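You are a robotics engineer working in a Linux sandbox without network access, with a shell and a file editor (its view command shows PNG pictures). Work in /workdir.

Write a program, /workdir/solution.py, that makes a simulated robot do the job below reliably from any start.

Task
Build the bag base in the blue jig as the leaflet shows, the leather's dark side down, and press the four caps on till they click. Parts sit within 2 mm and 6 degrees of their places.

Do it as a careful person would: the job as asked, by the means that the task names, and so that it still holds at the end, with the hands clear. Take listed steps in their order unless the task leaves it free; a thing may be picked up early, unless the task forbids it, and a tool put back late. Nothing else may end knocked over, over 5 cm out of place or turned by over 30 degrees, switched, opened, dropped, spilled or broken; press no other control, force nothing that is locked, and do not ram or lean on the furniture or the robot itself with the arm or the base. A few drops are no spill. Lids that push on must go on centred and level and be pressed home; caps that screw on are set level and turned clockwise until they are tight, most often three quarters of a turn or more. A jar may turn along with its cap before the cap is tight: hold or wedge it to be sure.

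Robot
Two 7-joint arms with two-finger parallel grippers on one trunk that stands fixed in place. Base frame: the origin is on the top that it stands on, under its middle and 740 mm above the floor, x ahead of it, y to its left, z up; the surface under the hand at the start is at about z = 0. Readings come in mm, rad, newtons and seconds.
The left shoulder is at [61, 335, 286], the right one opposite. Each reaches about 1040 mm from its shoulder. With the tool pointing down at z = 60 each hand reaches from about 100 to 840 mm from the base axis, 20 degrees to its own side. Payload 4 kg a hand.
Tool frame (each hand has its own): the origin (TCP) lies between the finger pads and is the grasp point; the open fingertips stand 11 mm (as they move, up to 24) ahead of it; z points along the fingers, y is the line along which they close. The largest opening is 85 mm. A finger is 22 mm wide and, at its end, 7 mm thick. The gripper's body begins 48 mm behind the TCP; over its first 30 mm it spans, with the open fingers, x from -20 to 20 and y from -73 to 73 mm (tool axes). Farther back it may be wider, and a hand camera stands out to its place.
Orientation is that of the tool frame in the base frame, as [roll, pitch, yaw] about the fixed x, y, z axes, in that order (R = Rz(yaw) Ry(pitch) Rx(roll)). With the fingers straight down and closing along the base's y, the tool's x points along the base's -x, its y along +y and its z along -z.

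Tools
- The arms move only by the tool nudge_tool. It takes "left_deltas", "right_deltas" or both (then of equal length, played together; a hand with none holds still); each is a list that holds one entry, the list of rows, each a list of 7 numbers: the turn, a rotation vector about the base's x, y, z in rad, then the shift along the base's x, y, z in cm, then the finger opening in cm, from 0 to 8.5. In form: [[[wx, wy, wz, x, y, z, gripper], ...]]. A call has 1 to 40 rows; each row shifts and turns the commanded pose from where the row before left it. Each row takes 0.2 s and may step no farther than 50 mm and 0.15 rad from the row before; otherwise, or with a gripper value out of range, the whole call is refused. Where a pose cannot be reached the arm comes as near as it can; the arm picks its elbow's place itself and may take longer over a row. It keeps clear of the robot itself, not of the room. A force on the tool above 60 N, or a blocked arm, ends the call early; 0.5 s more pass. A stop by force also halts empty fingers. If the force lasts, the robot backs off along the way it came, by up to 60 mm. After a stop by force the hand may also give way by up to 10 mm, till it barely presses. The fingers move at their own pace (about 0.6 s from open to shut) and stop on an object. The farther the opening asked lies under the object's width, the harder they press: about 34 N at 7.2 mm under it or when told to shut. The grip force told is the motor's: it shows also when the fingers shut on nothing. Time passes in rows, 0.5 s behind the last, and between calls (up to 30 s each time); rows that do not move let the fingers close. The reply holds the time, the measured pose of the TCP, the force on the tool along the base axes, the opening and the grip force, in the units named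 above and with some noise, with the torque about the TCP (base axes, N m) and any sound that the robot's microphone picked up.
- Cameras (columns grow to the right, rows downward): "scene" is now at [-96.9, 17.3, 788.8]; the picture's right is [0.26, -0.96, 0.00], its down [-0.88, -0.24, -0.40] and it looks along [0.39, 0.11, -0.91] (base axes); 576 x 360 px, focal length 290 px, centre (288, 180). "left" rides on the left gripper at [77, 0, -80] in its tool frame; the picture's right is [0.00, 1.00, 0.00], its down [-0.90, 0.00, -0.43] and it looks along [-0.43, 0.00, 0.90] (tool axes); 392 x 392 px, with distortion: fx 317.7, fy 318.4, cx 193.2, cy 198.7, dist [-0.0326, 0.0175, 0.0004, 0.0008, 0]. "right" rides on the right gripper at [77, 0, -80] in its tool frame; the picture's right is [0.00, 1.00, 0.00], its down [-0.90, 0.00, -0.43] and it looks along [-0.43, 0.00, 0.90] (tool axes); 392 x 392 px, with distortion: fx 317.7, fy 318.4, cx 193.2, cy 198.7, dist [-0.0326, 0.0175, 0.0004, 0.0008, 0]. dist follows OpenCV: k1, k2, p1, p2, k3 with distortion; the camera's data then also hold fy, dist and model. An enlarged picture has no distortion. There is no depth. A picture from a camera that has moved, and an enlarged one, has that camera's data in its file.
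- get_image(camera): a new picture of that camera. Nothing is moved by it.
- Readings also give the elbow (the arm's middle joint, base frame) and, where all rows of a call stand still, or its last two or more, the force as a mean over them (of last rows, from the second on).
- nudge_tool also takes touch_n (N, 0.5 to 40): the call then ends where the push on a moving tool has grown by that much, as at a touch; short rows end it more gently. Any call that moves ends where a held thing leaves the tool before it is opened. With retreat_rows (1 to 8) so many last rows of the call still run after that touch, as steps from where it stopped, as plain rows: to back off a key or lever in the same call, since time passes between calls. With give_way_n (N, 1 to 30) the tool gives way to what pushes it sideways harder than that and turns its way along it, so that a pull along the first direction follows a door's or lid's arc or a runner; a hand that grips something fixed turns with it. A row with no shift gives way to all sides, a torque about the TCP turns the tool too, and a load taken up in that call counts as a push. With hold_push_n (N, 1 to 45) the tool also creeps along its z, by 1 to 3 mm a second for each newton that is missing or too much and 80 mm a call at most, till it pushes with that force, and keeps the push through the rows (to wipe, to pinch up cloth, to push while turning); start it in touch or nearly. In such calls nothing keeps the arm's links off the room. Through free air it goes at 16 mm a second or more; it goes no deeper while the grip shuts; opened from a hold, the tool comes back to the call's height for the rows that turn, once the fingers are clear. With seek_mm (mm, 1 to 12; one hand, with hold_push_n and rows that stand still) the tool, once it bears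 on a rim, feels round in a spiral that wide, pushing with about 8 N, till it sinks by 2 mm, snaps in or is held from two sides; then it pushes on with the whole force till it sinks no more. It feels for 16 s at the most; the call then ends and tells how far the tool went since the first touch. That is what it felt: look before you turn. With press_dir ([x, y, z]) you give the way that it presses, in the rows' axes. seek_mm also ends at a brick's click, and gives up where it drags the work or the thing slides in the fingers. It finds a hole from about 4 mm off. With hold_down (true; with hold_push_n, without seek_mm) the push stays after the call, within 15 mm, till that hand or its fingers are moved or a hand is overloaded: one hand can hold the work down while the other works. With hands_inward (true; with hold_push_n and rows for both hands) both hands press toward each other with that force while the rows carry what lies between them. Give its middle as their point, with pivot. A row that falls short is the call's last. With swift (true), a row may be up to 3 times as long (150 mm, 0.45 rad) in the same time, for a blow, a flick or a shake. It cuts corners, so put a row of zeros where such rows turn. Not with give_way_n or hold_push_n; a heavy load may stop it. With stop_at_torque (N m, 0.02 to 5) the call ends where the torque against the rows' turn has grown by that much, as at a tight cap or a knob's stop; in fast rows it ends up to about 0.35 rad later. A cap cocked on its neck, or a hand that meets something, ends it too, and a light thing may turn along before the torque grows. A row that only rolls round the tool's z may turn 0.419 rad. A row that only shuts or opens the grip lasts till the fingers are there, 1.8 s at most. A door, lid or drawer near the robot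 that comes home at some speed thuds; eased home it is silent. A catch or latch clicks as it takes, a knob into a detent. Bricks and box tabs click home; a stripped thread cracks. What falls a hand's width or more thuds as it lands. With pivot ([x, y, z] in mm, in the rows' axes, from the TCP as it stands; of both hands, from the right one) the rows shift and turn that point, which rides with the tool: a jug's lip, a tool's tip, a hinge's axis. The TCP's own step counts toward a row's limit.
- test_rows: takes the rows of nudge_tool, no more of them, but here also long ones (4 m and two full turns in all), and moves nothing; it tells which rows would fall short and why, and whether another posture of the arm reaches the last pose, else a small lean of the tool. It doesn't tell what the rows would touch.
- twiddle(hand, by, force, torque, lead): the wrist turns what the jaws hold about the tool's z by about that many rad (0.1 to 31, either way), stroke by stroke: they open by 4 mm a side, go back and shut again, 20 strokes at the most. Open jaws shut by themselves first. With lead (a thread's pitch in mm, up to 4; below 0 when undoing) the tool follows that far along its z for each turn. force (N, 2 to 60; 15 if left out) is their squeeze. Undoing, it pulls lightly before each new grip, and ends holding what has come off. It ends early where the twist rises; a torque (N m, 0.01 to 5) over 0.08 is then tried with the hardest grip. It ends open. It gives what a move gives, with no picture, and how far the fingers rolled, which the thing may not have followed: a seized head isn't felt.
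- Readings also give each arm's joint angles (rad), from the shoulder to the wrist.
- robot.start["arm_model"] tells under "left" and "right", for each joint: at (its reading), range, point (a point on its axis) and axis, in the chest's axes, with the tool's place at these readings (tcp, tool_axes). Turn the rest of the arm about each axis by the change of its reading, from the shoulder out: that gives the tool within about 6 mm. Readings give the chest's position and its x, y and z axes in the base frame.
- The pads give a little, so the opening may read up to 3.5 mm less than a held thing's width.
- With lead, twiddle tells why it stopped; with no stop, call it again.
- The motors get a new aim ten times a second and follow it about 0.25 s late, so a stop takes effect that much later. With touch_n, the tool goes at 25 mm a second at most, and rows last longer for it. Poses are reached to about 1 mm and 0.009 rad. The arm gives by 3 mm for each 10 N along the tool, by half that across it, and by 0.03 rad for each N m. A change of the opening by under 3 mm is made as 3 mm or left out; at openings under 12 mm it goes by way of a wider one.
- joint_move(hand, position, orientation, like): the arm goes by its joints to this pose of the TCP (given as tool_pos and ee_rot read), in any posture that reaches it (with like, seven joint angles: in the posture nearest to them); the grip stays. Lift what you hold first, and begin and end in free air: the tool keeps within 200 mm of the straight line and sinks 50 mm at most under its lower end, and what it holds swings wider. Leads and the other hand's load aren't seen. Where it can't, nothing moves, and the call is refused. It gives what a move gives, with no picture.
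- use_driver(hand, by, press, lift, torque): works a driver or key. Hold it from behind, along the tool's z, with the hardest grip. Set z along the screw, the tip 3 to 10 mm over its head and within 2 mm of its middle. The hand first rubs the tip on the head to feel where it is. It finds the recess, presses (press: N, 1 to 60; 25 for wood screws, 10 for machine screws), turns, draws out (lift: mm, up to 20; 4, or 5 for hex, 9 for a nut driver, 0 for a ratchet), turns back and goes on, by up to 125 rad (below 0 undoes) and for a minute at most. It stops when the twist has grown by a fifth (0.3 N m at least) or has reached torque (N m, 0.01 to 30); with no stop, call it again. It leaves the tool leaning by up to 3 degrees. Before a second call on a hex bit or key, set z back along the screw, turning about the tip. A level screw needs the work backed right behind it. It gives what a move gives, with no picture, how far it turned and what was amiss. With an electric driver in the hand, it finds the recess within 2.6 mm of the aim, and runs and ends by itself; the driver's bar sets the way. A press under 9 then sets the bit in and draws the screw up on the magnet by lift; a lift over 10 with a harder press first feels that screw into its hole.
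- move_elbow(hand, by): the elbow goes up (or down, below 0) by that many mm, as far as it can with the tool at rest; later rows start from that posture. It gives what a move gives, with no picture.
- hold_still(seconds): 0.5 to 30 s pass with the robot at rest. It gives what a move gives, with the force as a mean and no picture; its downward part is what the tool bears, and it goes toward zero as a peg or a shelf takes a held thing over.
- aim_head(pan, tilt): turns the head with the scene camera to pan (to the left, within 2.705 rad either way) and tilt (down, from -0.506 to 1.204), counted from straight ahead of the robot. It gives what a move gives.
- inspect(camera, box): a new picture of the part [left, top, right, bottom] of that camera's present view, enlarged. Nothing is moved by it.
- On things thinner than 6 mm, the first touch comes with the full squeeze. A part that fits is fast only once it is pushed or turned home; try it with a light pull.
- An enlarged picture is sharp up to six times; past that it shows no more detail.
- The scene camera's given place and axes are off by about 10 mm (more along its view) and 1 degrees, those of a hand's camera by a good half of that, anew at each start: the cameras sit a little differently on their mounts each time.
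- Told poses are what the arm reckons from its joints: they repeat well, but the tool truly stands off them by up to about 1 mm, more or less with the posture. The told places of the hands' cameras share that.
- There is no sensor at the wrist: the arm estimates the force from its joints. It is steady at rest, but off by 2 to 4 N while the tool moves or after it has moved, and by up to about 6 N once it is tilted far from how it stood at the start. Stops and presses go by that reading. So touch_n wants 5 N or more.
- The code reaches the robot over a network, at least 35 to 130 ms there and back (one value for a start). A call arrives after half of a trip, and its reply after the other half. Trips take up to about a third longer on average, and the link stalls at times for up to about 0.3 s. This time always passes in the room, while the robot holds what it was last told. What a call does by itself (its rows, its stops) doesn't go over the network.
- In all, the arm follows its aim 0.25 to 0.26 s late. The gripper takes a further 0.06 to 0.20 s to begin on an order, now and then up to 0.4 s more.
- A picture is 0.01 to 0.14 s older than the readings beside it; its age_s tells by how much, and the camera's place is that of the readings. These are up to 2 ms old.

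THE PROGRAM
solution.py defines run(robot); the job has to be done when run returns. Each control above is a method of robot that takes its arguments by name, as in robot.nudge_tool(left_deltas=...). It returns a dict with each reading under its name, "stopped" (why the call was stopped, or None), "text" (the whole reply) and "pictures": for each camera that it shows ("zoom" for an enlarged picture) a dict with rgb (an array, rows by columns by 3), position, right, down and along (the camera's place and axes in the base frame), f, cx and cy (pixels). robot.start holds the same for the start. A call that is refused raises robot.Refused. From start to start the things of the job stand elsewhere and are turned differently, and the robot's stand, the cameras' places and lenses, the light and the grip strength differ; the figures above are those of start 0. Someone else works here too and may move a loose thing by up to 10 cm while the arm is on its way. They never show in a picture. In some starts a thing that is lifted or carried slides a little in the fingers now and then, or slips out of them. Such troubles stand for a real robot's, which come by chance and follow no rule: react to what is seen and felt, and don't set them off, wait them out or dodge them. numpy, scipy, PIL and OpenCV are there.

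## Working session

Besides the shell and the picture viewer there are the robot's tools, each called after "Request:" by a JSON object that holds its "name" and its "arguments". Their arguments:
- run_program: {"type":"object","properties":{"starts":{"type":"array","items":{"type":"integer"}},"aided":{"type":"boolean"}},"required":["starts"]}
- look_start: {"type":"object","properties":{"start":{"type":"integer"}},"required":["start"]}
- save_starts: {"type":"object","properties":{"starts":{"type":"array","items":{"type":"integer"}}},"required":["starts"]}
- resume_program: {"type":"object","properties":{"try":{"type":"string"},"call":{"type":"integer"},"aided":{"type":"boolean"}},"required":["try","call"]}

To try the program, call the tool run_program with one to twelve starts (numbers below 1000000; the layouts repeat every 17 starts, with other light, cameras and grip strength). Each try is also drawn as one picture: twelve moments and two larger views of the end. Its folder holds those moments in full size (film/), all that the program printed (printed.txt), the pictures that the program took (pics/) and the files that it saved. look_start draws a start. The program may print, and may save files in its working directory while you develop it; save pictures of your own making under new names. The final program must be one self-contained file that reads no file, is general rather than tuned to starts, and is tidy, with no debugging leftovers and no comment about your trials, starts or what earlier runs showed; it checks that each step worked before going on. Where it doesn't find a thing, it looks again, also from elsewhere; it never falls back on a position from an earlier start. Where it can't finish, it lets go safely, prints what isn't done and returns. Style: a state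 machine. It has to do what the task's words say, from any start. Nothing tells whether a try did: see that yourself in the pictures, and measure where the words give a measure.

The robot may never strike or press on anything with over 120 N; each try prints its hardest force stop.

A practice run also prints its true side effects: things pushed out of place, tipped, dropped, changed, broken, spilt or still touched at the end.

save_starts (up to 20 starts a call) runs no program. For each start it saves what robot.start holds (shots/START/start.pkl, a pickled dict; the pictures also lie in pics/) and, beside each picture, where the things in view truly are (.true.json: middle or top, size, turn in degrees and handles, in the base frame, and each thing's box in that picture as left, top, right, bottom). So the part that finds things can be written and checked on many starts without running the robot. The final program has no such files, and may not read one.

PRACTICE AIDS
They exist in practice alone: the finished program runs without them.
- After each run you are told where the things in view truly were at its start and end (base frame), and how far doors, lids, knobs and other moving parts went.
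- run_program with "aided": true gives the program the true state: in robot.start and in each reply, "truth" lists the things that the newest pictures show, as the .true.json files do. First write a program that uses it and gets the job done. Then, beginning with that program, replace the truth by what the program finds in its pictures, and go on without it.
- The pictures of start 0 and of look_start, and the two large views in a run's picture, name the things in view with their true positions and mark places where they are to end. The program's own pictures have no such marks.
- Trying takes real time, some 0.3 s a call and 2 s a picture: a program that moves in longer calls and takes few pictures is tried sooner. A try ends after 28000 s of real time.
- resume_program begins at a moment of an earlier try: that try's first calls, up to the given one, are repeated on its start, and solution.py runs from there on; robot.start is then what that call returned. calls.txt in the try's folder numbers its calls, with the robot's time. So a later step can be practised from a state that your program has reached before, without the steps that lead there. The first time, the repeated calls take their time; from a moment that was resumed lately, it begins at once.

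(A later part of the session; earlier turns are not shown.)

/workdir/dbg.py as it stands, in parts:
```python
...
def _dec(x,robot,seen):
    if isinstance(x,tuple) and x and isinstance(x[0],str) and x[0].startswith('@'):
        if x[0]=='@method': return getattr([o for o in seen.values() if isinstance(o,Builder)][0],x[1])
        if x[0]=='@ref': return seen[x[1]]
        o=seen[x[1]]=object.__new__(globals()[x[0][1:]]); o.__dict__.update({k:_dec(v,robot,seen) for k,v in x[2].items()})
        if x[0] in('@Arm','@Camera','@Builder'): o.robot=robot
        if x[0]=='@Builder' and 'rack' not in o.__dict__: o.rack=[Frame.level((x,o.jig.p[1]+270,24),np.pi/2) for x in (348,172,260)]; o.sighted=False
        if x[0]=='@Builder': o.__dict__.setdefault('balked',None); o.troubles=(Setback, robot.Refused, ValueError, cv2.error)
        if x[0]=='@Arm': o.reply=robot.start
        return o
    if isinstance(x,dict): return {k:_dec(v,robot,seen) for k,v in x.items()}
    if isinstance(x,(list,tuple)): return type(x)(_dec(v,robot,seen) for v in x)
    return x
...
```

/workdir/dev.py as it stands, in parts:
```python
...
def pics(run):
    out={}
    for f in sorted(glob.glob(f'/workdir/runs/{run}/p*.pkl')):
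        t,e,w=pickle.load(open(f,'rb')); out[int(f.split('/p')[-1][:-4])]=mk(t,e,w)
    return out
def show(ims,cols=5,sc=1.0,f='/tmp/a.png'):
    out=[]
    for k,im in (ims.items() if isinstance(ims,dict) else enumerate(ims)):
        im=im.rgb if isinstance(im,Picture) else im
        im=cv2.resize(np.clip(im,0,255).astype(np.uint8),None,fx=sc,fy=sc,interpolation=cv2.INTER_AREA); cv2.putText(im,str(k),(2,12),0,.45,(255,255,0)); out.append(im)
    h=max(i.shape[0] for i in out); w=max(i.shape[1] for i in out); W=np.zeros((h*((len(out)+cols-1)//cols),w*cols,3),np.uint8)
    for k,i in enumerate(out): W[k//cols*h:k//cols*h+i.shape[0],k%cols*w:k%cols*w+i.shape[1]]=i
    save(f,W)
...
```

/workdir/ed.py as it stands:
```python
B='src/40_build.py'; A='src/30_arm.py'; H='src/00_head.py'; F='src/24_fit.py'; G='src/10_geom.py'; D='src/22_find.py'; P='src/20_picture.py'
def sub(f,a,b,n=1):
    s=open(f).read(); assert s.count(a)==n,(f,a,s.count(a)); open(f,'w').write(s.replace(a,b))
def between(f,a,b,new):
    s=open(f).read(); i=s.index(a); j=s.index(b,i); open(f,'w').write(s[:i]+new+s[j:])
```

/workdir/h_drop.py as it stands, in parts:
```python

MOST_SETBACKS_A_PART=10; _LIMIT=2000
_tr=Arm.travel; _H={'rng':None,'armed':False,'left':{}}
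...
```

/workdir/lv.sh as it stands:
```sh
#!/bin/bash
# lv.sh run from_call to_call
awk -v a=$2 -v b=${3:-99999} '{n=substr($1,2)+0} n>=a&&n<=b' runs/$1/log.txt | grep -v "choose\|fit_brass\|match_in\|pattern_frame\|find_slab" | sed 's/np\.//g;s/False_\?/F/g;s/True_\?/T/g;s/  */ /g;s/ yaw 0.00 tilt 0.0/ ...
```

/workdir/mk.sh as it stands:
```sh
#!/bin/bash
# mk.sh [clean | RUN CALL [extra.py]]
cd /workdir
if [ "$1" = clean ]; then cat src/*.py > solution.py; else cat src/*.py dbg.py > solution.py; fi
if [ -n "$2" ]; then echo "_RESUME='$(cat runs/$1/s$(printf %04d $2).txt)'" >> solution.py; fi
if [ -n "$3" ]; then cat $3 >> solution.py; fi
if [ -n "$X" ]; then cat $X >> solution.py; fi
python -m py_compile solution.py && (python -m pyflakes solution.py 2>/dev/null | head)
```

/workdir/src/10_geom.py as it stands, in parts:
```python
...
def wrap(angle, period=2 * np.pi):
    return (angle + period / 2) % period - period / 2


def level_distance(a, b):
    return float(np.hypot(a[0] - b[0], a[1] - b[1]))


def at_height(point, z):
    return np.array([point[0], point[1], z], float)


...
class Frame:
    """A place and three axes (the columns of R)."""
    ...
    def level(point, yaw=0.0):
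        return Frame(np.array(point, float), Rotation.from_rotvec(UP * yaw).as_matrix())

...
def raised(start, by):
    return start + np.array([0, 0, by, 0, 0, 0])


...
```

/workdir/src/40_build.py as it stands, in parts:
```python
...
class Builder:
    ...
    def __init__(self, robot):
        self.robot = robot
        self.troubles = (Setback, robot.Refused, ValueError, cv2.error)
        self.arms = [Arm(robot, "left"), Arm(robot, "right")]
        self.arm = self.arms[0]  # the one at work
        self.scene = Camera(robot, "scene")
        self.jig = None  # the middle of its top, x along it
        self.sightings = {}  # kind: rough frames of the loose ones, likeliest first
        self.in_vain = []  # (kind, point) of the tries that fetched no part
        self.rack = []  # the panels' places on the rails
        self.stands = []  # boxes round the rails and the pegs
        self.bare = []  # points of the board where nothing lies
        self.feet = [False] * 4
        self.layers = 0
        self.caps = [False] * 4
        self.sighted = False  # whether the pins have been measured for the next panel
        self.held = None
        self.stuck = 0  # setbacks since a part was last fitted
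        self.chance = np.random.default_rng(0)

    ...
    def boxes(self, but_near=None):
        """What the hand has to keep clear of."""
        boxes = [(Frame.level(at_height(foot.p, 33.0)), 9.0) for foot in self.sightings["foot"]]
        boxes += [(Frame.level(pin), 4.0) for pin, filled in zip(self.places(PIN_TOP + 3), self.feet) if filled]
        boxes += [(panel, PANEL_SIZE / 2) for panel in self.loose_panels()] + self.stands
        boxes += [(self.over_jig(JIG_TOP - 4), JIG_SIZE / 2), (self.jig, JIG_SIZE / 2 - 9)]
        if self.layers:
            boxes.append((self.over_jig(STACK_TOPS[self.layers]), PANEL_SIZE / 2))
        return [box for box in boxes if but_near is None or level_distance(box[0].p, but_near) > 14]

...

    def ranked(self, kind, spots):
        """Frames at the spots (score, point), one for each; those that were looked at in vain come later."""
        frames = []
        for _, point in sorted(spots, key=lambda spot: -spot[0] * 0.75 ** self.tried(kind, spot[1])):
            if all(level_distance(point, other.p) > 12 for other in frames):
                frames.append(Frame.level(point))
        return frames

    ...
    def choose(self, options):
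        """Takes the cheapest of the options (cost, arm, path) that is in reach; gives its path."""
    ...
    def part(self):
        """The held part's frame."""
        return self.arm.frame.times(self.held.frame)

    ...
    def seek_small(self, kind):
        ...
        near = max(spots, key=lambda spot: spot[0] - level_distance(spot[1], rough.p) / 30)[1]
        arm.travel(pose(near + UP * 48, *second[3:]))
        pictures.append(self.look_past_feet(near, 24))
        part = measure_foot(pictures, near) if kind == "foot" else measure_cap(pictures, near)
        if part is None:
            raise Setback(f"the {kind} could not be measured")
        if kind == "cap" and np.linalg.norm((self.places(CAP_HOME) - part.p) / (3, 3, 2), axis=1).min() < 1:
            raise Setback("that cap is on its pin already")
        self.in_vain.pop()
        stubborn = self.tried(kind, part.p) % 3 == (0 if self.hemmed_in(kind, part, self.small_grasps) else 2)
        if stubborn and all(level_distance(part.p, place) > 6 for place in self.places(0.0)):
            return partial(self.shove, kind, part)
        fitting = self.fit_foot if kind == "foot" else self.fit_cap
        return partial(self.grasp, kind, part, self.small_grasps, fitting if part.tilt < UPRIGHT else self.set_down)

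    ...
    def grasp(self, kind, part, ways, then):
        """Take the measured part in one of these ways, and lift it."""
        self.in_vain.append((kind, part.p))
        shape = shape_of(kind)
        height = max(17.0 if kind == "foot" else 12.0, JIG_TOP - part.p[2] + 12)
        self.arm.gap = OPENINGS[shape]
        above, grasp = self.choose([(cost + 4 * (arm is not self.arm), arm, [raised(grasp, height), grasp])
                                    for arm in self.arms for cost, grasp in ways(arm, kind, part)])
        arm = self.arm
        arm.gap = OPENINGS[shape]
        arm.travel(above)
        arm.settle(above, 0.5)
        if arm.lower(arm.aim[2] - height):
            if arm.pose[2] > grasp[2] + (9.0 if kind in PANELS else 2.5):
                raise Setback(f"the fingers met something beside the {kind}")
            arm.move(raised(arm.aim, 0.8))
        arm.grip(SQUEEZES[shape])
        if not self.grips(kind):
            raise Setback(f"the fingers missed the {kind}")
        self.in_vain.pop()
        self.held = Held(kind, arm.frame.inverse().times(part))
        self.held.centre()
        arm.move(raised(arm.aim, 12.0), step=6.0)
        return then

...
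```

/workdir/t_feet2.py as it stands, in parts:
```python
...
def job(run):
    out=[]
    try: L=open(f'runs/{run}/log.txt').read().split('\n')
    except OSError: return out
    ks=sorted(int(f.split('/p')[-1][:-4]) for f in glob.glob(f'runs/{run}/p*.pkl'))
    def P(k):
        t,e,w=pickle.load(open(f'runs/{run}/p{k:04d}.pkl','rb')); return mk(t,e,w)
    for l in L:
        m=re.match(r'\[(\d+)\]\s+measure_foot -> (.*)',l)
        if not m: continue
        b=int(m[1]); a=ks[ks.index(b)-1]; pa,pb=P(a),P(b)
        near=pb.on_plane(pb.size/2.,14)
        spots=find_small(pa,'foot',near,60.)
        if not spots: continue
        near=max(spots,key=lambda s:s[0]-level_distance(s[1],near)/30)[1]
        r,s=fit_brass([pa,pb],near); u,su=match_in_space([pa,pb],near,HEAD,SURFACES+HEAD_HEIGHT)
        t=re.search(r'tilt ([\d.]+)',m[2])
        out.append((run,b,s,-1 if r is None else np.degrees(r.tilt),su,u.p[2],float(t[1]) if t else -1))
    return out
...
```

Request:
{"name": "resume_program", "arguments": {"try": "046_start85", "call": 900, "aided": true}}

```text
start 85: the program ran to its end; ended at 1427 s after 220 calls; force stops 0; side effects: none; picture: runs/047_start85/film.png
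truly, at the start (base frame, mm): brown leather panel middle [348.0, 323.0, 23.0], turned -90.0 degrees; grey stiffener panel middle [172.0, 323.0, 23.0], turned -90.0 degrees; red lining panel middle [260.0, 323.0, 23.0], turned -90.0 degrees; bag base leaflet middle [524.0, 367.0, 133.0], turned -83.0 degrees; thread spool middle [635.0, -307.0, 32.0], turned -90.0 degrees; thread spool middle [650.0, -387.0, 32.0], turned -90.0 degrees; thread spool middle [640.0, -467.0, 32.0], turned -90.0 degrees; bag base board middle [260.0, 53.0, 11.0], turned -90.0 degrees; blue base jig middle [220.0, 53.0, 19.0], turned -90.0 degrees
truly, at the end (base frame, mm): brown leather panel middle [220.0, 53.0, 34.0], turned -90.0 degrees; grey stiffener panel middle [221.0, 53.0, 37.0], turned -90.0 degrees; red lining panel middle [221.0, 53.0, 40.0], turned -90.0 degrees; silver rivet cap middle [205.0, 128.0, 47.0], turned -90.0 degrees; silver rivet cap middle [236.0, -22.0, 47.0], turned -85.0 degrees; silver rivet cap middle [235.0, 128.0, 47.0], turned -63.0 degrees; silver rivet cap middle [206.0, -22.0, 47.0], turned -62.0 degrees; bag base leaflet middle [524.0, 367.0, 133.0], turned -83.0 degrees
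Setback: the right arm fell short
The bag base is built, and its four caps are pressed home.
```

```bash
cd /workdir; W=200 ./lv.sh 047_start85 900 | grep -v "== recover\|== inspect\|grip\|locate\|settle\|== seek \|leather'" | head -50; echo; for r in 82 83 88 90; do echo "== $r"; grep -B3 "!!.*beside the cap\|!!.*missed the cap\|no way" runs/046_start$r/log.txt | grep "feel\|!!" | sed 's/  */ /g' | cut -c1-150;  grep "measure_cap" runs/046_start$r/log.txt | grep tilt | sed 's/  */ /g' | cut -c1-150; done
```

```text
[902] == seek_small right 1094.8 4 3 3 
[907] truth leather(220,53,34 y-90 t0) stiffener(221,53,37 y-90 t0) lining(221,53,40 y-90 t0) cap(234,-75,17 y-36 t108) jig(220,53,19 y-90 t0)
[910] measure_cap -> F([235.91 -71.95 16.61] yaw -119.79 tilt 107.9)
[910] == shove right 1103.8 4 3 3 
[913] feel [205.54 -79.95 16.84] F [203.3 -79.59 16. -3.14 0. -0. ] [0.8, 2.9, 1.0] 0.0
[914] feel [285.54 -79.86 16.84] T [223.7 -79.99 17.3 -3.14 0. -0. ] [-0.6, 2.0, 2.9] 0.0
[916] == survey right 1127.8 4 3 3 
[924] truth cap(245,-75,14 y-58 t162)
[926] truth foot(235,-22,35 y42 t0) cap(205,128,47 y-90 t0) cap(235,128,47 y-63 t0) cap(206,-22,47 y-62 t0)
[939] == seek_small right 1155.2 4 3 3 
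[948] measure_cap -> F([244.61 -73.32 12.66] yaw -60.27 tilt 161.6)
[948] == grasp right 1167.7 4 3 3 
[955] feel [245.48 -80.68 11.97] F [245.36 -80.5 12.5 -1.58 0. -0. ] [-2.3, 1.4, 0.4] 24.1
[957] == set_down right 1186.4 4 3 3 F([ 7.18 -0. -0.16] yaw 0.00 tilt 17.0)
[964] feel [340. 23.43 -3.71] T [339.89 22.77 18.78 -4.71 1.05 -0. ] [-1.3, -0.9, 0.9] 14.4
[968] SHORT [340. 23.43 70. -4.71 1.05 0. ] [ 0.47 2.6 -26.29 0.01 -0.01 0. ] ['right hand out of reach, approached as far as the arm can: row 2 (row 2: joint 6 at its end (1 is at the shoulder); shor
[968] !! Setback the right arm fell short
[972] == survey right 1210.7 4 3 3 
[984] truth cap(340,26,16 y-169 t85)
[999] == seek_small right 1241.6 4 3 3 
[1006] measure_cap -> F([339.83 30.38 16.4 ] yaw -90.05 tilt 93.6)
[1006] == grasp right 1249.7 4 3 3 
[1012] feel [340.6 26.3 11.61] F [339.46 26.2 10.9 -1.57 0. -0. ] [-1.2, 0.2, 0.4] 24.1
[1014] == set_down right 1269.5 4 3 3 F([ 4.19 0. -5.4 ] yaw 0.00 tilt 86.4)
[1020] feel [340. -42.6 -3.72] T [340.14 -43.44 18.9 -4.71 1.05 0.01] [-0.1, -2.0, 1.1] 14.8
[1026] == seek_small right 1290.5 4 3 3 
[1030] truth cap(340,-35,13 y-66 t180)
[1033] measure_cap -> F([340.01 -34.52 9.9 ] yaw 180.00 tilt 180.0)
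[1033] == grasp right 1296.4 4 3 3 
[1037] feel [340.01 -34.52 13. ] F [339.71 -35.2 13.07 -3.14 -0.3 0. ] [-1.9, 0.5, 0.8] 24.4
[1039] == set_down right 1308.3 4 3 3 F([ 1.22 -0. 2.94] yaw 0.00 tilt 17.2)
[1046] feel [320. -16.84 3. ] T [319.71 -16.88 18.8 -4.71 1.05 0.01] [0.0, -1.0, 1.8] 14.1
[1052] == seek_small right 1328.9 4 3 3 
[1056] truth cap(320,-14,16 y176 t85)
[1059] measure_cap -> F([319.54 -17.13 17.47] yaw -90.19 tilt 84.9)
[1059] == grasp right 1335.1 4 3 3 
[1065] feel [319.95 -12.7 12.4 ] F [319.44 -13.63 11.5 -4.75 -0.01 -0. ] [-1.1, 1.3, 2.0] 24.1
[1067] == set_down right 1352.9 4 3 3 F([ 3.34 -0. -5.99] yaw 180.00 tilt 95.5)
[1073] feel [340. -23.54 -3.28] T [339.39 -23.91 19.24 -4.71 1.05 0.01] [0.5, -0.8, 0.2] 14.8
[1079] == seek_small right 1369.1 4 3 3 
[1083] truth cap(340,-18,13 y155 t0)
[1086] measure_cap -> F([339.35 -17.85 16.6 ])
[1086] == grasp right 1377.0 4 3 3 
[1091] feel [340.89 -16.25 11.5 ] F [340.24 -18.23 11.2 -2.09 0. 0.01] [-1.0, 0.0, 2.6] 24.4
[1093] == fit_cap right 1388.5 4 3 3 F([ 0.08 -0. -5.5 ] yaw 180.00 tilt 179.9)
[1101] truth cap(235,-23,62 y-85 t1)
[1101] best_supported -> (F([234.18 -23.37 65.62] yaw 0.09 tilt 0.1), 0.93)
[1105] feel [235.93 -19.86 37.42] T [235.08 -21.16 44.8 0. 0.01 0. ] [-1.8, -1.5, 2.8] 14.8
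[1105] insert [235.29 -21.91 47. ] 2.88 [ 0.08 0. -6.92] part [235.03 -21.17 51.72]
[1106] HEARD heard: snap ["right joints allow a turn about the tool's z of", 'heard', 'stopped in row 14 (right hand)']

== 82
[896] feel [ 295.74 -120.68 10.4 ] True [ 296.02 -120.99 23.1 0. -0. -0. ] [-1.6, -0.3, 0.3] 24.5
[896] !! Setback the fingers met something beside the cap
[1017] feel [ 295.29 -119.48 10.7 ] True [ 295.15 -119.91 22.8 0. -0. -0. ] [-2.4, -0.1, 0.8] 24.5
[1017] !! Setback the fingers met something beside the cap
[791] measure_cap -> F([ 289.87 -186.9 22.72] yaw 0.00 tilt 0.0)
[849] measure_cap -> F([ 290.06 -286.84 22.71] yaw 0.00 tilt 0.0)
[892] measure_cap -> F([ 295.74 -120.68 16.6 ] yaw 0.00 tilt 0.0)
[930] measure_cap -> F([ 290.12 -236.87 22.67] yaw 0.00 tilt 0.0)
[976] measure_cap -> F([300.99 99.89 16.6 ] yaw 0.00 tilt 0.0)
[1012] measure_cap -> F([ 295.72 -120.65 16.6 ] yaw 0.00 tilt 0.0)
[1053] measure_cap -> F([ 295.6 -121.01 17.05] yaw 61.20 tilt 0.3)
[1089] measure_cap -> F([ 304.34 -125.82 16.6 ] yaw 0.00 tilt 0.0)
[1176] measure_cap -> F([ 290.55 -137.48 22.96] yaw 0.00 tilt 0.0)
== 83
[1032] feel [276.4 150.57 11.06] True [276.09 149.25 22.8 -4.67 0. 0. ] [-1.0, -2.2, -4.6] 23.9
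[1032] !! Setback the fingers met something beside the cap
[1074] feel [277.89 147.4 10.88] True [276.42 148.24 22.6 -4.67 -0. 0.01] [0.8, 0.7, -1.9] 24.4
[1074] !! Setback the fingers met something beside the cap
[825] measure_cap -> F([ 290.26 -187.26 22.43] yaw 0.00 tilt 0.0)
[868] measure_cap -> F([ 288.74 -171.49 16.6 ] yaw 0.00 tilt 0.0)
[913] measure_cap -> F([ 289.91 -236.92 22.79] yaw 0.00 tilt 0.0)
[951] measure_cap -> F([ 290.49 -137.16 21.92] yaw 0.00 tilt 0.0)
[990] measure_cap -> F([ 289.99 -287.16 22.88] yaw -105.25 tilt 0.7)
[1027] measure_cap -> F([276.35 145.26 15.82] yaw 90.16 tilt 111.7)
[1067] measure_cap -> F([276.35 145.34 15.79] yaw 90.14 tilt 111.2)
[1108] measure_cap -> F([276.55 145.51 16.15] yaw 90.15 tilt 111.5)
[1222] measure_cap -> F([276.2 128.95 9.9 ] yaw 180.00 tilt 180.0)
[1251] measure_cap -> F([340.23 19.3 16.69] yaw 79.23 tilt 106.6)
[1279] measure_cap -> F([340.07 -51.7 16.6 ] yaw 0.00 tilt 0.0)
[1324] measure_cap -> F([304.48 -34.36 16.6 ] yaw 0.00 tilt 0.0)
== 88
[1107] feel [282.99 -11.2 10.7 ] True [282.05 -11.23 16.6 -0. -0. -0.01] [0.5, -2.6, -0.7] 24.4
[1107] !! Setback the fingers met something beside the cap
[1146] feel [286.82 -34.29 10.2 ] True [285.6 -34.59 16.1 -0. 0. 0. ] [-0.8, -3.4, 2.5] 23.5
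[1146] !! Setback the fingers met something beside the cap
[864] measure_cap -> F([ 289.78 -187.25 22.92] yaw 0.00 tilt 0.0)
[910] measure_cap -> F([ 289.79 -137.3 22.94] yaw 0.00 tilt 0.0)
[949] measure_cap -> F([ 289.51 -287.15 23.54] yaw 0.00 tilt 0.0)
[995] measure_cap -> F([ 289.37 -236.88 23.9 ] yaw 0.00 tilt 0.0)
[1038] measure_cap -> F([ 295.47 -122.04 16.68] yaw -135.27 tilt 84.5)
[1065] measure_cap -> F([341.34 4.11 16.6 ] yaw 0.00 tilt 0.0)
[1101] measure_cap -> F([281.75 -11.43 16.6 ] yaw 0.00 tilt 0.0)
[1141] measure_cap -> F([285.93 -35.34 16.6 ] yaw 0.00 tilt 0.0)
[1179] measure_cap -> F([281.91 -8.45 16.6 ] yaw 0.00 tilt 0.0)
[1319] measure_cap -> F([285.23 -35.48 16.6 ] yaw 0.00 tilt 0.0)
== 90
[993] feel [ 284.55 -359.13 12.6 ] True [ 283.9 -358.71 17.47 -0.52 -0.3 0.01] [1.6, 1.1, 3.0] 23.6
[993] !! Setback the fingers met something beside the cap
[1038] feel [ 284.16 -359.31 13. ] True [ 283.12 -360.58 15.27 -0.52 -0.3 -0. ] [0.1, -2.7, -0.4] 24.0
[1040] !! Setback the fingers missed the cap
[1264] !! Setback no way to reach it
[763] measure_cap -> F([ 289.64 -286.89 23.17] yaw 0.00 tilt 0.0)
[800] measure_cap -> F([ 289.6 -236.93 23.08] yaw 0.00 tilt 0.0)
[842] measure_cap -> F([ 289.72 -336.71 23.33] yaw 0.00 tilt 0.0)
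[895] measure_cap -> F([ 245.99 -304.19 16.6 ] yaw 0.00 tilt 0.0)
[934] measure_cap -> F([ 289.72 -387.31 23.27] yaw 0.00 tilt 0.0)
[982] measure_cap -> F([ 284.01 -359.37 9.9 ] yaw 180.00 tilt 180.0)
[1030] measure_cap -> F([ 284.16 -359.31 9.9 ] yaw 180.00 tilt 180.0)
[1296] measure_cap -> F([ 285.12 -359.78 9.9 ] yaw 180.00 tilt 180.0)
[1348] measure_cap -> F([ 305.59 -360.26 9.9 ] yaw 180.00 tilt 180.0)
[1395] measure_cap -> F([338.98 0.26 15.45] yaw 89.76 tilt 107.7)
[1426] measure_cap -> F([341.55 -70.16 9.9 ] yaw 180.00 tilt 180.0)
[1457] measure_cap -> F([340.79 -98.15 16.54] yaw 75.36 tilt 108.5)
[1484] measure_cap -> F([320. 27.89 16.6 ] yaw 0.00 tilt 0.0)
```

```bash
cd /workdir && cat > e17.py <<'E'
from ed import *
sub(B,'''        boxes = [(Frame.level(at_height(foot.p, 33.0)), 9.0) for foot in self.sightings["foot"]]
''','''        loose = self.sightings["cap" if self.wanted == "cap" else "foot"]
        boxes = [(Frame.level(at_height(part.p, 33.0)), 9.0) for part in loose]
''')
sub(B,'''        self.rack = []  #''','''        self.failed_grasps = []
        self.rack = []  #''')
sub(B,'''    def ranked(self''','''    def failures(self, grasp):
        """How often a grasp much like this one has failed."""
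        return sum(level_distance(grasp, failed) < 5 and abs(wrap(grasp[3] - failed[3], np.pi)) < 0.7
                   for failed in self.failed_grasps)

    def ranked(self''')
sub(B,'''        above, grasp = self.choose([(cost + 4 * (arm is not self.arm), arm, [raised(grasp, height), grasp])
                                    for arm in self.arms for cost, grasp in ways(arm, kind, part)])
''','''        above, grasp = self.choose([
            (cost + 4 * (arm is not self.arm) + 4 * self.failures(grasp), arm, [raised(grasp, height), grasp])
            for arm in self.arms for cost, grasp in ways(arm, kind, part)])
        self.failed_grasps.append(grasp)
''')
sub(B,'''        self.in_vain.pop()
        self.held =''','''        self.in_vain.pop()
        self.failed_grasps.pop()
        self.held =''')
E
python e17.py; sed -i "s/o.__dict__.setdefault('balked',None)/o.__dict__.setdefault('failed_grasps',[])/" dbg.py; cat > h_small.py <<'E'
E
sed 's/_DROPS=.*/_DROPS=dict(foot=3,cap=4)/; s/MOST_SETBACKS_A_PART=10/MOST_SETBACKS_A_PART=14/' h_drop.py > h_small.py; X=h_small.py ./mk.sh
```

```text
(no output)
```

Request:
{"name": "run_program", "arguments": {"starts": [91,92,93,94,95,96,97,98,99,100,101,102], "aided": true}}

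```text
start 91: the program ran to its end; ended at 984 s after 847 calls; force stops 0; side effects: none; picture: runs/048_start91/film.png
truly, at the start (base frame, mm): brown leather panel middle [348.0, 323.0, 23.0], turned -90.0 degrees; grey stiffener panel middle [172.0, 323.0, 23.0], turned -90.0 degrees; red lining panel middle [260.0, 323.0, 23.0], turned -90.0 degrees; thread spool middle [635.0, -307.0, 32.0], turned -90.0 degrees; thread spool middle [650.0, -387.0, 32.0], turned -90.0 degrees; thread spool middle [640.0, -467.0, 32.0], turned -90.0 degrees; bag base leaflet middle [555.0, 417.0, 133.0], turned -97.0 degrees; bag base board middle [260.0, 53.0, 11.0], turned -90.0 degrees; blue base jig middle [220.0, 53.0, 19.0], turned -90.0 degrees
truly, at the end (base frame, mm): brown leather panel middle [220.0, 53.0, 34.0], turned -89.0 degrees; grey stiffener panel middle [220.0, 52.0, 37.0], turned -90.0 degrees; red lining panel middle [220.0, 52.0, 40.0], turned -90.0 degrees; silver rivet cap middle [205.0, 128.0, 47.0], turned -90.0 degrees; silver rivet cap middle [235.0, -22.0, 47.0], turned -89.0 degrees; silver rivet cap middle [205.0, -22.0, 47.0], turned -66.0 degrees; silver rivet cap middle [235.0, 128.0, 47.0], turned -67.0 degrees; bag base leaflet middle [555.0, 417.0, 133.0], turned -97.0 degrees
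Setback: forced drop
Setback: forced drop
Setback: forced drop
Setback: forced drop
Setback: forced drop
Setback: forced drop
Setback: forced drop
The bag base is built, and its four caps are pressed home.

start 92: the program ran to its end; ended at 1147 s after 928 calls; force stops 0; side effects: none; picture: runs/048_start92/film.png
truly, at the start (base frame, mm): brown leather panel middle [348.0, 323.0, 23.0], turned -90.0 degrees; grey stiffener panel middle [172.0, 323.0, 23.0], turned -90.0 degrees; red lining panel middle [260.0, 323.0, 23.0], turned -90.0 degrees; brass bag foot middle [375.0, -212.0, 21.0], turned -58.0 degrees; thread spool middle [635.0, -307.0, 32.0], turned -90.0 degrees; thread spool middle [650.0, -387.0, 32.0], turned -90.0 degrees; bag base board middle [260.0, 53.0, 11.0], turned -90.0 degrees; bag base leaflet middle [548.0, 383.0, 133.0], turned -99.0 degrees; blue base jig middle [220.0, 53.0, 19.0], turned -90.0 degrees; thread spool middle [640.0, -467.0, 32.0], turned -90.0 degrees
truly, at the end (base frame, mm): brown leather panel middle [221.0, 53.0, 34.0], turned -90.0 degrees; grey stiffener panel middle [221.0, 53.0, 37.0], turned -90.0 degrees; red lining panel middle [221.0, 53.0, 40.0], turned -90.0 degrees; silver rivet cap middle [205.0, 128.0, 47.0], turned -90.0 degrees; silver rivet cap middle [235.0, 128.0, 47.0], turned -16.0 degrees; silver rivet cap middle [236.0, -22.0, 47.0], turned -65.0 degrees; silver rivet cap middle [206.0, -22.0, 47.0], turned -8.0 degrees; bag base leaflet middle [548.0, 383.0, 133.0], turned -99.0 degrees
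Setback: forced drop
Setback: forced drop
Setback: forced drop
Setback: the foot could not be measured
Setback: forced drop
Setback: forced drop
Setback: forced drop
Setback: forced drop
The bag base is built, and its four caps are pressed home.

start 93: the program ran to its end; ended at 1057 s after 837 calls; force stops 0; side effects: none; picture: runs/048_start93/film.png
truly, at the start (base frame, mm): brown leather panel middle [348.0, 223.0, 23.0], turned -90.0 degrees; grey stiffener panel middle [172.0, 223.0, 23.0], turned -90.0 degrees; red lining panel middle [260.0, 223.0, 23.0], turned -90.0 degrees; brass bag foot middle [345.0, -199.0, 21.0], turned -140.0 degrees; thread spool middle [635.0, -407.0, 32.0], turned -90.0 degrees; thread spool middle [650.0, -487.0, 32.0], turned -90.0 degrees; thread spool middle [640.0, -567.0, 32.0], turned -90.0 degrees; bag base leaflet middle [503.0, 305.0, 133.0], turned -91.0 degrees; bag base board middle [260.0, -47.0, 11.0], turned -90.0 degrees; blue base jig middle [220.0, -47.0, 19.0], turned -90.0 degrees
truly, at the end (base frame, mm): brown leather panel middle [219.0, -47.0, 34.0], turned -90.0 degrees; red lining panel middle [219.0, -47.0, 40.0], turned -90.0 degrees; brass bag foot middle [205.0, 28.0, 35.0], turned -135.0 degrees; silver rivet cap middle [205.0, 28.0, 47.0], turned -62.0 degrees; silver rivet cap middle [205.0, -122.0, 47.0], turned -92.0 degrees; silver rivet cap middle [234.0, -121.0, 47.0], turned -37.0 degrees; silver rivet cap middle [235.0, 29.0, 47.0], turned -30.0 degrees; bag base leaflet middle [503.0, 305.0, 133.0], turned -91.0 degrees
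Setback: forced drop
Setback: forced drop
Setback: forced drop
Setback: forced drop
Setback: forced drop
Setback: forced drop
Setback: forced drop
The bag base is built, and its four caps are pressed home.

start 94: the program crashed; ended at 2356 s after 2000 calls; force stops 0; side effects: none; picture: runs/048_start94/film.png
truly, at the start (base frame, mm): brown leather panel middle [348.0, 223.0, 23.0], turned -90.0 degrees; grey stiffener panel middle [172.0, 223.0, 23.0], turned -90.0 degrees; red lining panel middle [260.0, 223.0, 23.0], turned -90.0 degrees; brass bag foot middle [297.0, -206.0, 21.0], turned -171.0 degrees; bag base board middle [260.0, -47.0, 11.0], turned -90.0 degrees; blue base jig middle [220.0, -47.0, 19.0], turned -90.0 degrees; thread spool middle [635.0, -407.0, 32.0], turned -90.0 degrees; thread spool middle [650.0, -487.0, 32.0], turned -90.0 degrees; thread spool middle [640.0, -567.0, 32.0], turned -90.0 degrees; bag base leaflet middle [552.0, 246.0, 133.0], turned -83.0 degrees
truly, at the end (base frame, mm): brown leather panel middle [221.0, -47.0, 34.0], turned -90.0 degrees; grey stiffener panel middle [221.0, -47.0, 37.0], turned -90.0 degrees; red lining panel middle [221.0, -47.0, 40.0], turned -90.0 degrees; brass bag foot middle [235.0, -122.0, 35.0], turned 81.0 degrees; brass bag foot middle [206.0, 28.0, 35.0], turned 101.0 degrees; silver rivet cap middle [205.0, -121.0, 47.0], turned -75.0 degrees; silver rivet cap middle [397.0, -105.0, 4.0], turned -37.0 degrees; silver rivet cap middle [206.0, 28.0, 47.0], turned -28.0 degrees; silver rivet cap middle [236.0, 28.0, 47.0], turned 0.0 degrees; blue base jig middle [220.0, -47.0, 19.0], turned -90.0 degrees; bag base board middle [260.0, -47.0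, 11.0], turned -90.0 degrees; bag base leaflet middle [552.0, 246.0, 133.0], turned -83.0 degrees
Setback: forced drop
Setback: the left arm fell short
Setback: the left arm fell short
Setback: the left arm fell short
Setback: the left arm fell short
Setback: forced drop
Setback: the left arm was stopped: stopped in row 4 (left hand): the held thing left the tool; the commanded pose is now the measured one
Setback: the fingers missed the foot
Setback: the left arm fell short
Setback: the left arm fell short
Setback: forced drop
Setback: the fingers missed the foot
Setback: the fingers missed the foot
Setback: the fingers missed the foot
Setback: the fingers met something beside the foot
Setback: the fingers met something beside the foot
Setback: the left arm fell short
Setback: forced drop
Setback: forced drop
Setback: forced drop
Setback: the cap is not where it was seen
Setback: the cap is not where it was seen
Setback: the cap is not where it was seen
Setback: no way to reach it
Setback: the cap could not be measured
Setback: the cap could not be measured
Traceback (most recent call last):
  File "solution.py", line 1932, in run
    if not _RESUME: return _run(robot)
                           ~~~~^^^^^^^
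  File "solution.py", line 1815, in run
    Builder(robot).run()
    ~~~~~~~~~~~~~~~~~~^^
  File "solution.py", line 1030, in run
    state = state()
  File "solution.py", line 1898, in g
    try: r=f(self,*a)
           ~^^^^^^^^^
  File "solution.py", line 1504, in seek_small
    first, second, _ = self.choose(options)
                       ~~~~~~~~~~~^^^^^^^^^
  File "solution.py", line 1843, in g
    n=_N[0]; r=f(self,*a,**k); _P('  ',name,*after(self,a,r,_N[0]-n)); return r
               ~^^^^^^^^^^^^^
  File "solution.py", line 1136, in choose
    if arm.reaches(*arm.route(path[0]), *path[1:]):
       ~~~~~~~~~~~^^^^^^^^^^^^^^^^^^^^^^^^^^^^^^^^
  File "solution.py", line 809, in reaches
    text = self.robot.test_rows(**{f"{self.name}_deltas": [rows]})["text"]
           ~~~~~~~~~~~~~~~~~~~~^^^^^^^^^^^^^^^^^^^^^^^^^^^^^^^^^^^
  File "solution.py", line 1912, in g
    if _CALLS[0]>_LIMIT: raise SystemError('call limit')
                         ^^^^^^^^^^^^^^^^^^^^^^^^^^^^^^^
SystemError: call limit

start 95: the program ran to its end; ended at 1042 s after 889 calls; force stops 0; side effects: none; picture: runs/048_start95/film.png
truly, at the start (base frame, mm): brown leather panel middle [348.0, 323.0, 23.0], turned -90.0 degrees; grey stiffener panel middle [172.0, 323.0, 23.0], turned -90.0 degrees; red lining panel middle [260.0, 323.0, 23.0], turned -90.0 degrees; brass bag foot middle [210.0, -277.0, 21.0], turned -56.0 degrees; brass bag foot middle [334.0, -324.0, 21.0], turned -170.0 degrees; silver rivet cap middle [290.0, -137.0, 19.0], turned -90.0 degrees; silver rivet cap middle [290.0, -187.0, 19.0], turned -90.0 degrees; silver rivet cap middle [290.0, -237.0, 19.0], turned -90.0 degrees; silver rivet cap middle [290.0, -287.0, 19.0],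 turned -90.0 degrees; bag base leaflet middle [535.0, 404.0, 133.0], turned -93.0 degrees; bag base board middle [260.0, 53.0, 11.0], turned -90.0 degrees; thread spool middle [635.0, -307.0, 32.0], turned -90.0 degrees; blue base jig middle [220.0, 53.0, 19.0], turned -90.0 degrees; thread spool middle [650.0, -387.0, 32.0], turned -90.0 degrees; thread spool middle [640.0, -467.0, 32.0], turned -90.0 degrees
truly, at the end (base frame, mm): brown leather panel middle [220.0, 52.0, 34.0], turned -90.0 degrees; grey stiffener panel middle [220.0, 52.0, 37.0], turned -90.0 degrees; red lining panel middle [220.0, 52.0, 40.0], turned -90.0 degrees; silver rivet cap middle [235.0, -22.0, 47.0], turned -81.0 degrees; silver rivet cap middle [205.0, -22.0, 47.0], turned -22.0 degrees; silver rivet cap middle [236.0, 128.0, 47.0], turned -6.0 degrees; silver rivet cap middle [206.0, 128.0, 47.0], turned -69.0 degrees; bag base leaflet middle [535.0, 404.0, 133.0], turned -93.0 degrees
Setback: forced drop
Setback: forced drop
Setback: forced drop
Setback: forced drop
Setback: forced drop
Setback: forced drop
Setback: the cap is not where it was seen
Setback: forced drop
The bag base is built, and its four caps are pressed home.

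start 96: the program ran to its end; ended at 1400 s after 1168 calls; force stops 0; side effects: none; picture: runs/048_start96/film.png
truly, at the start (base frame, mm): brown leather panel middle [348.0, 223.0, 23.0], turned -90.0 degrees; grey stiffener panel middle [172.0, 223.0, 23.0], turned -90.0 degrees; red lining panel middle [260.0, 223.0, 23.0], turned -90.0 degrees; brass bag foot middle [312.0, -133.0, 21.0], turned -40.0 degrees; thread spool middle [635.0, -407.0, 32.0], turned -90.0 degrees; thread spool middle [650.0, -487.0, 32.0], turned -90.0 degrees; thread spool middle [640.0, -567.0, 32.0], turned -90.0 degrees; bag base board middle [260.0, -47.0, 11.0], turned -90.0 degrees; blue base jig middle [220.0, -47.0, 19.0], turned -90.0 degrees; bag base leaflet middle [548.0, 323.0, 133.0], turned -92.0 degrees
truly, at the end (base frame, mm): brown leather panel middle [220.0, -48.0, 34.0], turned -90.0 degrees; grey stiffener panel middle [219.0, -48.0, 37.0], turned -90.0 degrees; red lining panel middle [219.0, -48.0, 40.0], turned -90.0 degrees; brass bag foot middle [205.0, 28.0, 35.0], turned -41.0 degrees; silver rivet cap middle [205.0, 28.0, 47.0], turned -64.0 degrees; silver rivet cap middle [235.0, -123.0, 47.0], turned -67.0 degrees; silver rivet cap middle [205.0, -122.0, 47.0], turned 111.0 degrees; silver rivet cap middle [235.0, 28.0, 47.0], turned 29.0 degrees; bag base leaflet middle [548.0, 323.0, 133.0], turned -92.0 degrees
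Setback: forced drop
Setback: forced drop
Setback: forced drop
Setback: forced drop
Setback: forced drop
Setback: forced drop
Setback: the cap is not in the hand as it was taken
Setback: the cap is not in the hand as it was taken
Setback: forced drop
Setback: the cap is not in the hand as it was taken
Setback: the cap is not in the hand as it was taken
Setback: the cap is not in the hand as it was taken
Setback: the cap is not in the hand as it was taken
Setback: the cap is not in the hand as it was taken
Setback: the cap is not in the hand as it was taken
The bag base is built, and its four caps are pressed home.

start 97: the program ran to its end; ended at 1832 s after 1552 calls; force stops 0; side effects: none; picture: runs/048_start97/film.png
truly, at the start (base frame, mm): brown leather panel middle [348.0, 273.0, 23.0], turned -90.0 degrees; grey stiffener panel middle [172.0, 273.0, 23.0], turned -90.0 degrees; red lining panel middle [260.0, 273.0, 23.0], turned -90.0 degrees; thread spool middle [650.0, -437.0, 32.0], turned -90.0 degrees; thread spool middle [635.0, -357.0, 32.0], turned -90.0 degrees; thread spool middle [640.0, -517.0, 32.0], turned -90.0 degrees; bag base board middle [260.0, 3.0, 11.0], turned -90.0 degrees; blue base jig middle [220.0, 3.0, 19.0], turned -90.0 degrees; bag base leaflet middle [576.0, 358.0, 133.0], turned -89.0 degrees
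truly, at the end (base frame, mm): brown leather panel middle [221.0, 2.0, 34.0], turned -90.0 degrees; red lining panel middle [220.0, 2.0, 40.0], turned -90.0 degrees; silver rivet cap middle [289.0, -187.0, 19.0], turned -119.0 degrees; silver rivet cap middle [296.0, -200.0, 16.0], turned -11.0 degrees; silver rivet cap middle [285.0, -205.0, 13.0], turned -89.0 degrees; bag base leaflet middle [576.0, 358.0, 133.0], turned -89.0 degrees
Setback: forced drop
Setback: forced drop
Setback: forced drop
Setback: forced drop
Setback: forced drop
Setback: the fingers met something beside the cap
Setback: the fingers met something beside the cap
Setback: the fingers met something beside the cap
Setback: the cap could not be measured
Setback: the cap is not where it was seen
Setback: the fingers missed the cap
Setback: that cap is on its pin already
Setback: the fingers met something beside the cap
Setback: no way to reach it
Setback: the fingers met something beside the cap
Setback: the cap could not be measured
Setback: the cap is not where it was seen
Setback: the cap could not be measured
Setback: the cap could not be measured
Not done: 0 feet, 0 panels and 3 caps are still to be fitted.

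start 98: the program ran to its end; ended at 1230 s after 1065 calls; force stops 0; side effects: none; picture: runs/048_start98/film.png
truly, at the start (base frame, mm): brown leather panel middle [348.0, 323.0, 23.0], turned -90.0 degrees; grey stiffener panel middle [172.0, 323.0, 23.0], turned -90.0 degrees; red lining panel middle [260.0, 323.0, 23.0], turned -90.0 degrees; brass bag foot middle [394.0, -232.0, 12.0], turned -123.0 degrees; silver rivet cap middle [290.0, -137.0, 19.0], turned -90.0 degrees; thread spool middle [635.0, -307.0, 32.0], turned -90.0 degrees; thread spool middle [650.0, -387.0, 32.0], turned -90.0 degrees; bag base board middle [260.0, 53.0, 11.0], turned -90.0 degrees; blue base jig middle [220.0, 53.0, 19.0], turned -90.0 degrees; thread spool middle [640.0, -467.0, 32.0], turned -90.0 degrees; bag base leaflet middle [521.0, 367.0, 133.0], turned -93.0 degrees
truly, at the end (base frame, mm): brown leather panel middle [220.0, 54.0, 34.0], turned -90.0 degrees; grey stiffener panel middle [220.0, 54.0, 37.0], turned -90.0 degrees; red lining panel middle [220.0, 54.0, 40.0], turned -90.0 degrees; silver rivet cap middle [236.0, -22.0, 48.0], turned -90.0 degrees; silver rivet cap middle [205.0, -21.0, 47.0], turned 0.0 degrees; silver rivet cap middle [235.0, 128.0, 48.0], turned -82.0 degrees; silver rivet cap middle [205.0, 128.0, 48.0], turned -67.0 degrees; bag base leaflet middle [521.0, 367.0, 133.0], turned -93.0 degrees
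Setback: forced drop
Setback: forced drop
Setback: forced drop
Setback: the right arm was stopped: stopped in row 7 (right hand): the held thing left the tool; the commanded pose is now the measured one
Setback: forced drop
Setback: forced drop
Setback: the right arm was stopped: stopped in row 4 (right hand): the held thing left the tool; the commanded pose is now the measured one
Setback: forced drop
Setback: forced drop
Setback: the fingers met something beside the cap
The bag base is built, and its four caps are pressed home.

start 99: the program ran to its end; ended at 1201 s after 980 calls; force stops 0; side effects: none; picture: runs/048_start99/film.png
truly, at the start (base frame, mm): brown leather panel middle [348.0, 323.0, 23.0], turned -90.0 degrees; grey stiffener panel middle [172.0, 323.0, 23.0], turned -90.0 degrees; red lining panel middle [260.0, 323.0, 23.0], turned -90.0 degrees; brass bag foot middle [361.0, -300.0, 21.0], turned -39.0 degrees; silver rivet cap middle [290.0, -137.0, 19.0], turned -90.0 degrees; silver rivet cap middle [290.0, -187.0, 19.0], turned -90.0 degrees; silver rivet cap middle [290.0, -237.0, 19.0], turned -90.0 degrees; silver rivet cap middle [290.0, -287.0, 19.0], turned -90.0 degrees; bag base leaflet middle [528.0, 330.0, 133.0], turned -84.0 degrees; bag base board middle [260.0, 53.0, 11.0], turned -90.0 degrees; blue base jig middle [220.0, 53.0, 19.0], turned -90.0 degrees; thread spool middle [635.0, -307.0, 32.0], turned -90.0 degrees; thread spool middle [650.0, -387.0, 32.0], turned -90.0 degrees
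truly, at the end (base frame, mm): brown leather panel middle [220.0, 53.0, 34.0], turned -89.0 degrees; grey stiffener panel middle [220.0, 53.0, 37.0], turned -90.0 degrees; red lining panel middle [220.0, 53.0, 40.0], turned -90.0 degrees; silver rivet cap middle [206.0, -22.0, 47.0], turned -66.0 degrees; silver rivet cap middle [235.0, -22.0, 47.0], turned 112.0 degrees; silver rivet cap middle [235.0, 128.0, 47.0], turned -70.0 degrees; silver rivet cap middle [205.0, 128.0, 47.0], turned -68.0 degrees; bag base leaflet middle [528.0, 330.0, 133.0], turned -84.0 degrees
Setback: the foot could not be measured
Setback: forced drop
Setback: forced drop
Setback: forced drop
Setback: forced drop
Setback: forced drop
Setback: forced drop
Setback: forced drop
The bag base is built, and its four caps are pressed home.

start 100: the program ran to its end; ended at 1174 s after 956 calls; force stops 0; side effects: none; picture: runs/048_start100/film.png
truly, at the start (base frame, mm): brown leather panel middle [348.0, 323.0, 23.0], turned -90.0 degrees; grey stiffener panel middle [172.0, 323.0, 23.0], turned -90.0 degrees; red lining panel middle [260.0, 323.0, 23.0], turned -90.0 degrees; brass bag foot middle [330.0, -183.0, 21.0], turned -108.0 degrees; bag base leaflet middle [534.0, 358.0, 133.0], turned -90.0 degrees; thread spool middle [635.0, -307.0, 32.0], turned -90.0 degrees; bag base board middle [260.0, 53.0, 11.0], turned -90.0 degrees; blue base jig middle [220.0, 53.0, 19.0], turned -90.0 degrees; thread spool middle [650.0, -387.0, 32.0], turned -90.0 degrees
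truly, at the end (base frame, mm): brown leather panel middle [220.0, 52.0, 34.0], turned -90.0 degrees; grey stiffener panel middle [220.0, 52.0, 37.0], turned -90.0 degrees; red lining panel middle [220.0, 52.0, 40.0], turned -90.0 degrees; silver rivet cap middle [235.0, -22.0, 47.0], turned -67.0 degrees; silver rivet cap middle [235.0, 128.0, 47.0], turned 1.0 degrees; silver rivet cap middle [206.0, 128.0, 47.0], turned 0.0 degrees; silver rivet cap middle [205.0, -22.0, 47.0], turned -2.0 degrees; bag base leaflet middle [534.0, 358.0, 133.0], turned -90.0 degrees
Setback: forced drop
Setback: forced drop
Setback: the left arm was stopped: stopped in row 3 (left hand): the held thing left the tool; the commanded pose is now the measured one
Setback: forced drop
Setback: the left arm was stopped: stopped in row 4 (left hand): the held thing left the tool; the commanded pose is now the measured one
Setback: forced drop
Setback: forced drop
Setback: forced drop
Setback: forced drop
The bag base is built, and its four caps are pressed home.

start 101: the program ran to its end; ended at 1149 s after 997 calls; force stops 0; side effects: none; picture: runs/048_start101/film.png
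truly, at the start (base frame, mm): brown leather panel middle [348.0, 323.0, 23.0], turned -90.0 degrees; grey stiffener panel middle [172.0, 323.0, 23.0], turned -90.0 degrees; red lining panel middle [260.0, 323.0, 23.0], turned -90.0 degrees; brass bag foot middle [327.0, -288.0, 21.0], turned -117.0 degrees; bag base leaflet middle [553.0, 348.0, 133.0], turned -91.0 degrees; bag base board middle [260.0, 53.0, 11.0], turned -90.0 degrees; blue base jig middle [220.0, 53.0, 19.0], turned -90.0 degrees; thread spool middle [635.0, -307.0, 32.0], turned -90.0 degrees; thread spool middle [650.0, -387.0, 32.0], turned -90.0 degrees
truly, at the end (base frame, mm): brown leather panel middle [220.0, 54.0, 34.0], turned -90.0 degrees; grey stiffener panel middle [220.0, 54.0, 37.0], turned -90.0 degrees; red lining panel middle [220.0, 53.0, 40.0], turned -90.0 degrees; silver rivet cap middle [205.0, 128.0, 47.0], turned -90.0 degrees; silver rivet cap middle [205.0, -22.0, 47.0], turned -67.0 degrees; silver rivet cap middle [235.0, 128.0, 47.0], turned -72.0 degrees; silver rivet cap middle [236.0, -21.0, 47.0], turned -67.0 degrees; bag base leaflet middle [553.0, 348.0, 133.0], turned -91.0 degrees
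Setback: forced drop
Setback: forced drop
Setback: forced drop
Setback: forced drop
Setback: forced drop
Setback: forced drop
Setback: forced drop
Setback: the fingers met something beside the cap
Setback: the fingers met something beside the cap
The bag base is built, and its four caps are pressed home.

start 102: the program ran to its end; ended at 1130 s after 927 calls; force stops 0; side effects: none; picture: runs/048_start102/film.png
truly, at the start (base frame, mm): brown leather panel middle [348.0, 323.0, 23.0], turned -90.0 degrees; grey stiffener panel middle [172.0, 323.0, 23.0], turned -90.0 degrees; red lining panel middle [260.0, 323.0, 23.0], turned -90.0 degrees; thread spool middle [635.0, -307.0, 32.0], turned -90.0 degrees; bag base leaflet middle [524.0, 367.0, 133.0], turned -83.0 degrees; thread spool middle [650.0, -387.0, 32.0], turned -90.0 degrees; bag base board middle [260.0, 53.0, 11.0], turned -90.0 degrees; blue base jig middle [220.0, 53.0, 19.0], turned -90.0 degrees; thread spool middle [640.0, -467.0, 32.0], turned -90.0 degrees
truly, at the end (base frame, mm): brown leather panel middle [221.0, 52.0, 34.0], turned -90.0 degrees; grey stiffener panel middle [221.0, 52.0, 37.0], turned -90.0 degrees; red lining panel middle [221.0, 52.0, 40.0], turned -90.0 degrees; silver rivet cap middle [235.0, 128.0, 47.0], turned -90.0 degrees; silver rivet cap middle [206.0, 128.0, 47.0], turned -90.0 degrees; silver rivet cap middle [235.0, -22.0, 47.0], turned -68.0 degrees; silver rivet cap middle [205.0, -22.0, 47.0], turned -51.0 degrees; bag base leaflet middle [524.0, 367.0, 133.0], turned -83.0 degrees
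Setback: forced drop
Setback: forced drop
Setback: forced drop
Setback: forced drop
Setback: forced drop
Setback: forced drop
Setback: forced drop
Setback: the right arm was stopped: stopped in row 6 (right hand): the held thing left the tool; the commanded pose is now the measured one
Setback: the fingers missed the cap
The bag base is built, and its four caps are pressed home.
```

```bash
cd /workdir; grep -B4 "not in the hand" runs/048_start96/log.txt | grep "== fit_cap\|best_sup\|truth\|!!" | sed 's/  */ /g' | cut -c1-150; python - <<'E'
from dev import *
import re
ims={}
for run in ('048_start96','046_start81'):
  P=pics(run)
  for l in open(f'runs/{run}/log.txt'):
    if 'not in the hand' in l:
        k=int(l[1:l.index(']')]); ims[run[-2:]+'_'+str(k)]=P[k]
show(ims,cols=4)
E
```

```text
[757] truth cap(234,28,62 y115 t1)
[757] best_supported -> (F([234.23 28.44 64.62] yaw 0.32 tilt 0.5), 0.37)
[757] !! Setback the cap is not in the hand as it was taken
[776] truth cap(235,28,62 y114 t0)
[776] best_supported -> (F([234.98 28.11 64.68] yaw -0.09 tilt 0.2), 0.37)
[776] !! Setback the cap is not in the hand as it was taken
[837] truth cap(235,27,62 y-104 t0)
[837] best_supported -> (F([234.34 27.47 65.69] yaw 0.02 tilt 0.1), 0.37)
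[837] !! Setback the cap is not in the hand as it was taken
[854] truth cap(234,27,62 y-104 t0)
[854] best_supported -> (F([233.24 27.03 65.72] yaw -0.09 tilt 0.1), 0.37)
[854] !! Setback the cap is not in the hand as it was taken
[871] truth cap(233,27,62 y-104 t0)
[871] best_supported -> (F([232.77 27.1 65.46] yaw 0.21 tilt 0.3), 0.35)
[871] !! Setback the cap is not in the hand as it was taken
[909] truth cap(233,27,63 y105 t0)
[909] best_supported -> (F([232.1 26.81 66.75] yaw -0.61 tilt 0.1), 0.37)
[909] !! Setback the cap is not in the hand as it was taken
[926] truth cap(234,26,63 y106 t0)
[926] best_supported -> (F([232.79 26.19 66.9 ] yaw 0.21 tilt 0.0), 0.37)
[926] !! Setback the cap is not in the hand as it was taken
[943] truth cap(235,26,63 y83 t0)
[943] best_supported -> (F([234.1 26.53 66.97] yaw -22.78 tilt 0.1), 0.33)
[943] !! Setback the cap is not in the hand as it was taken
```

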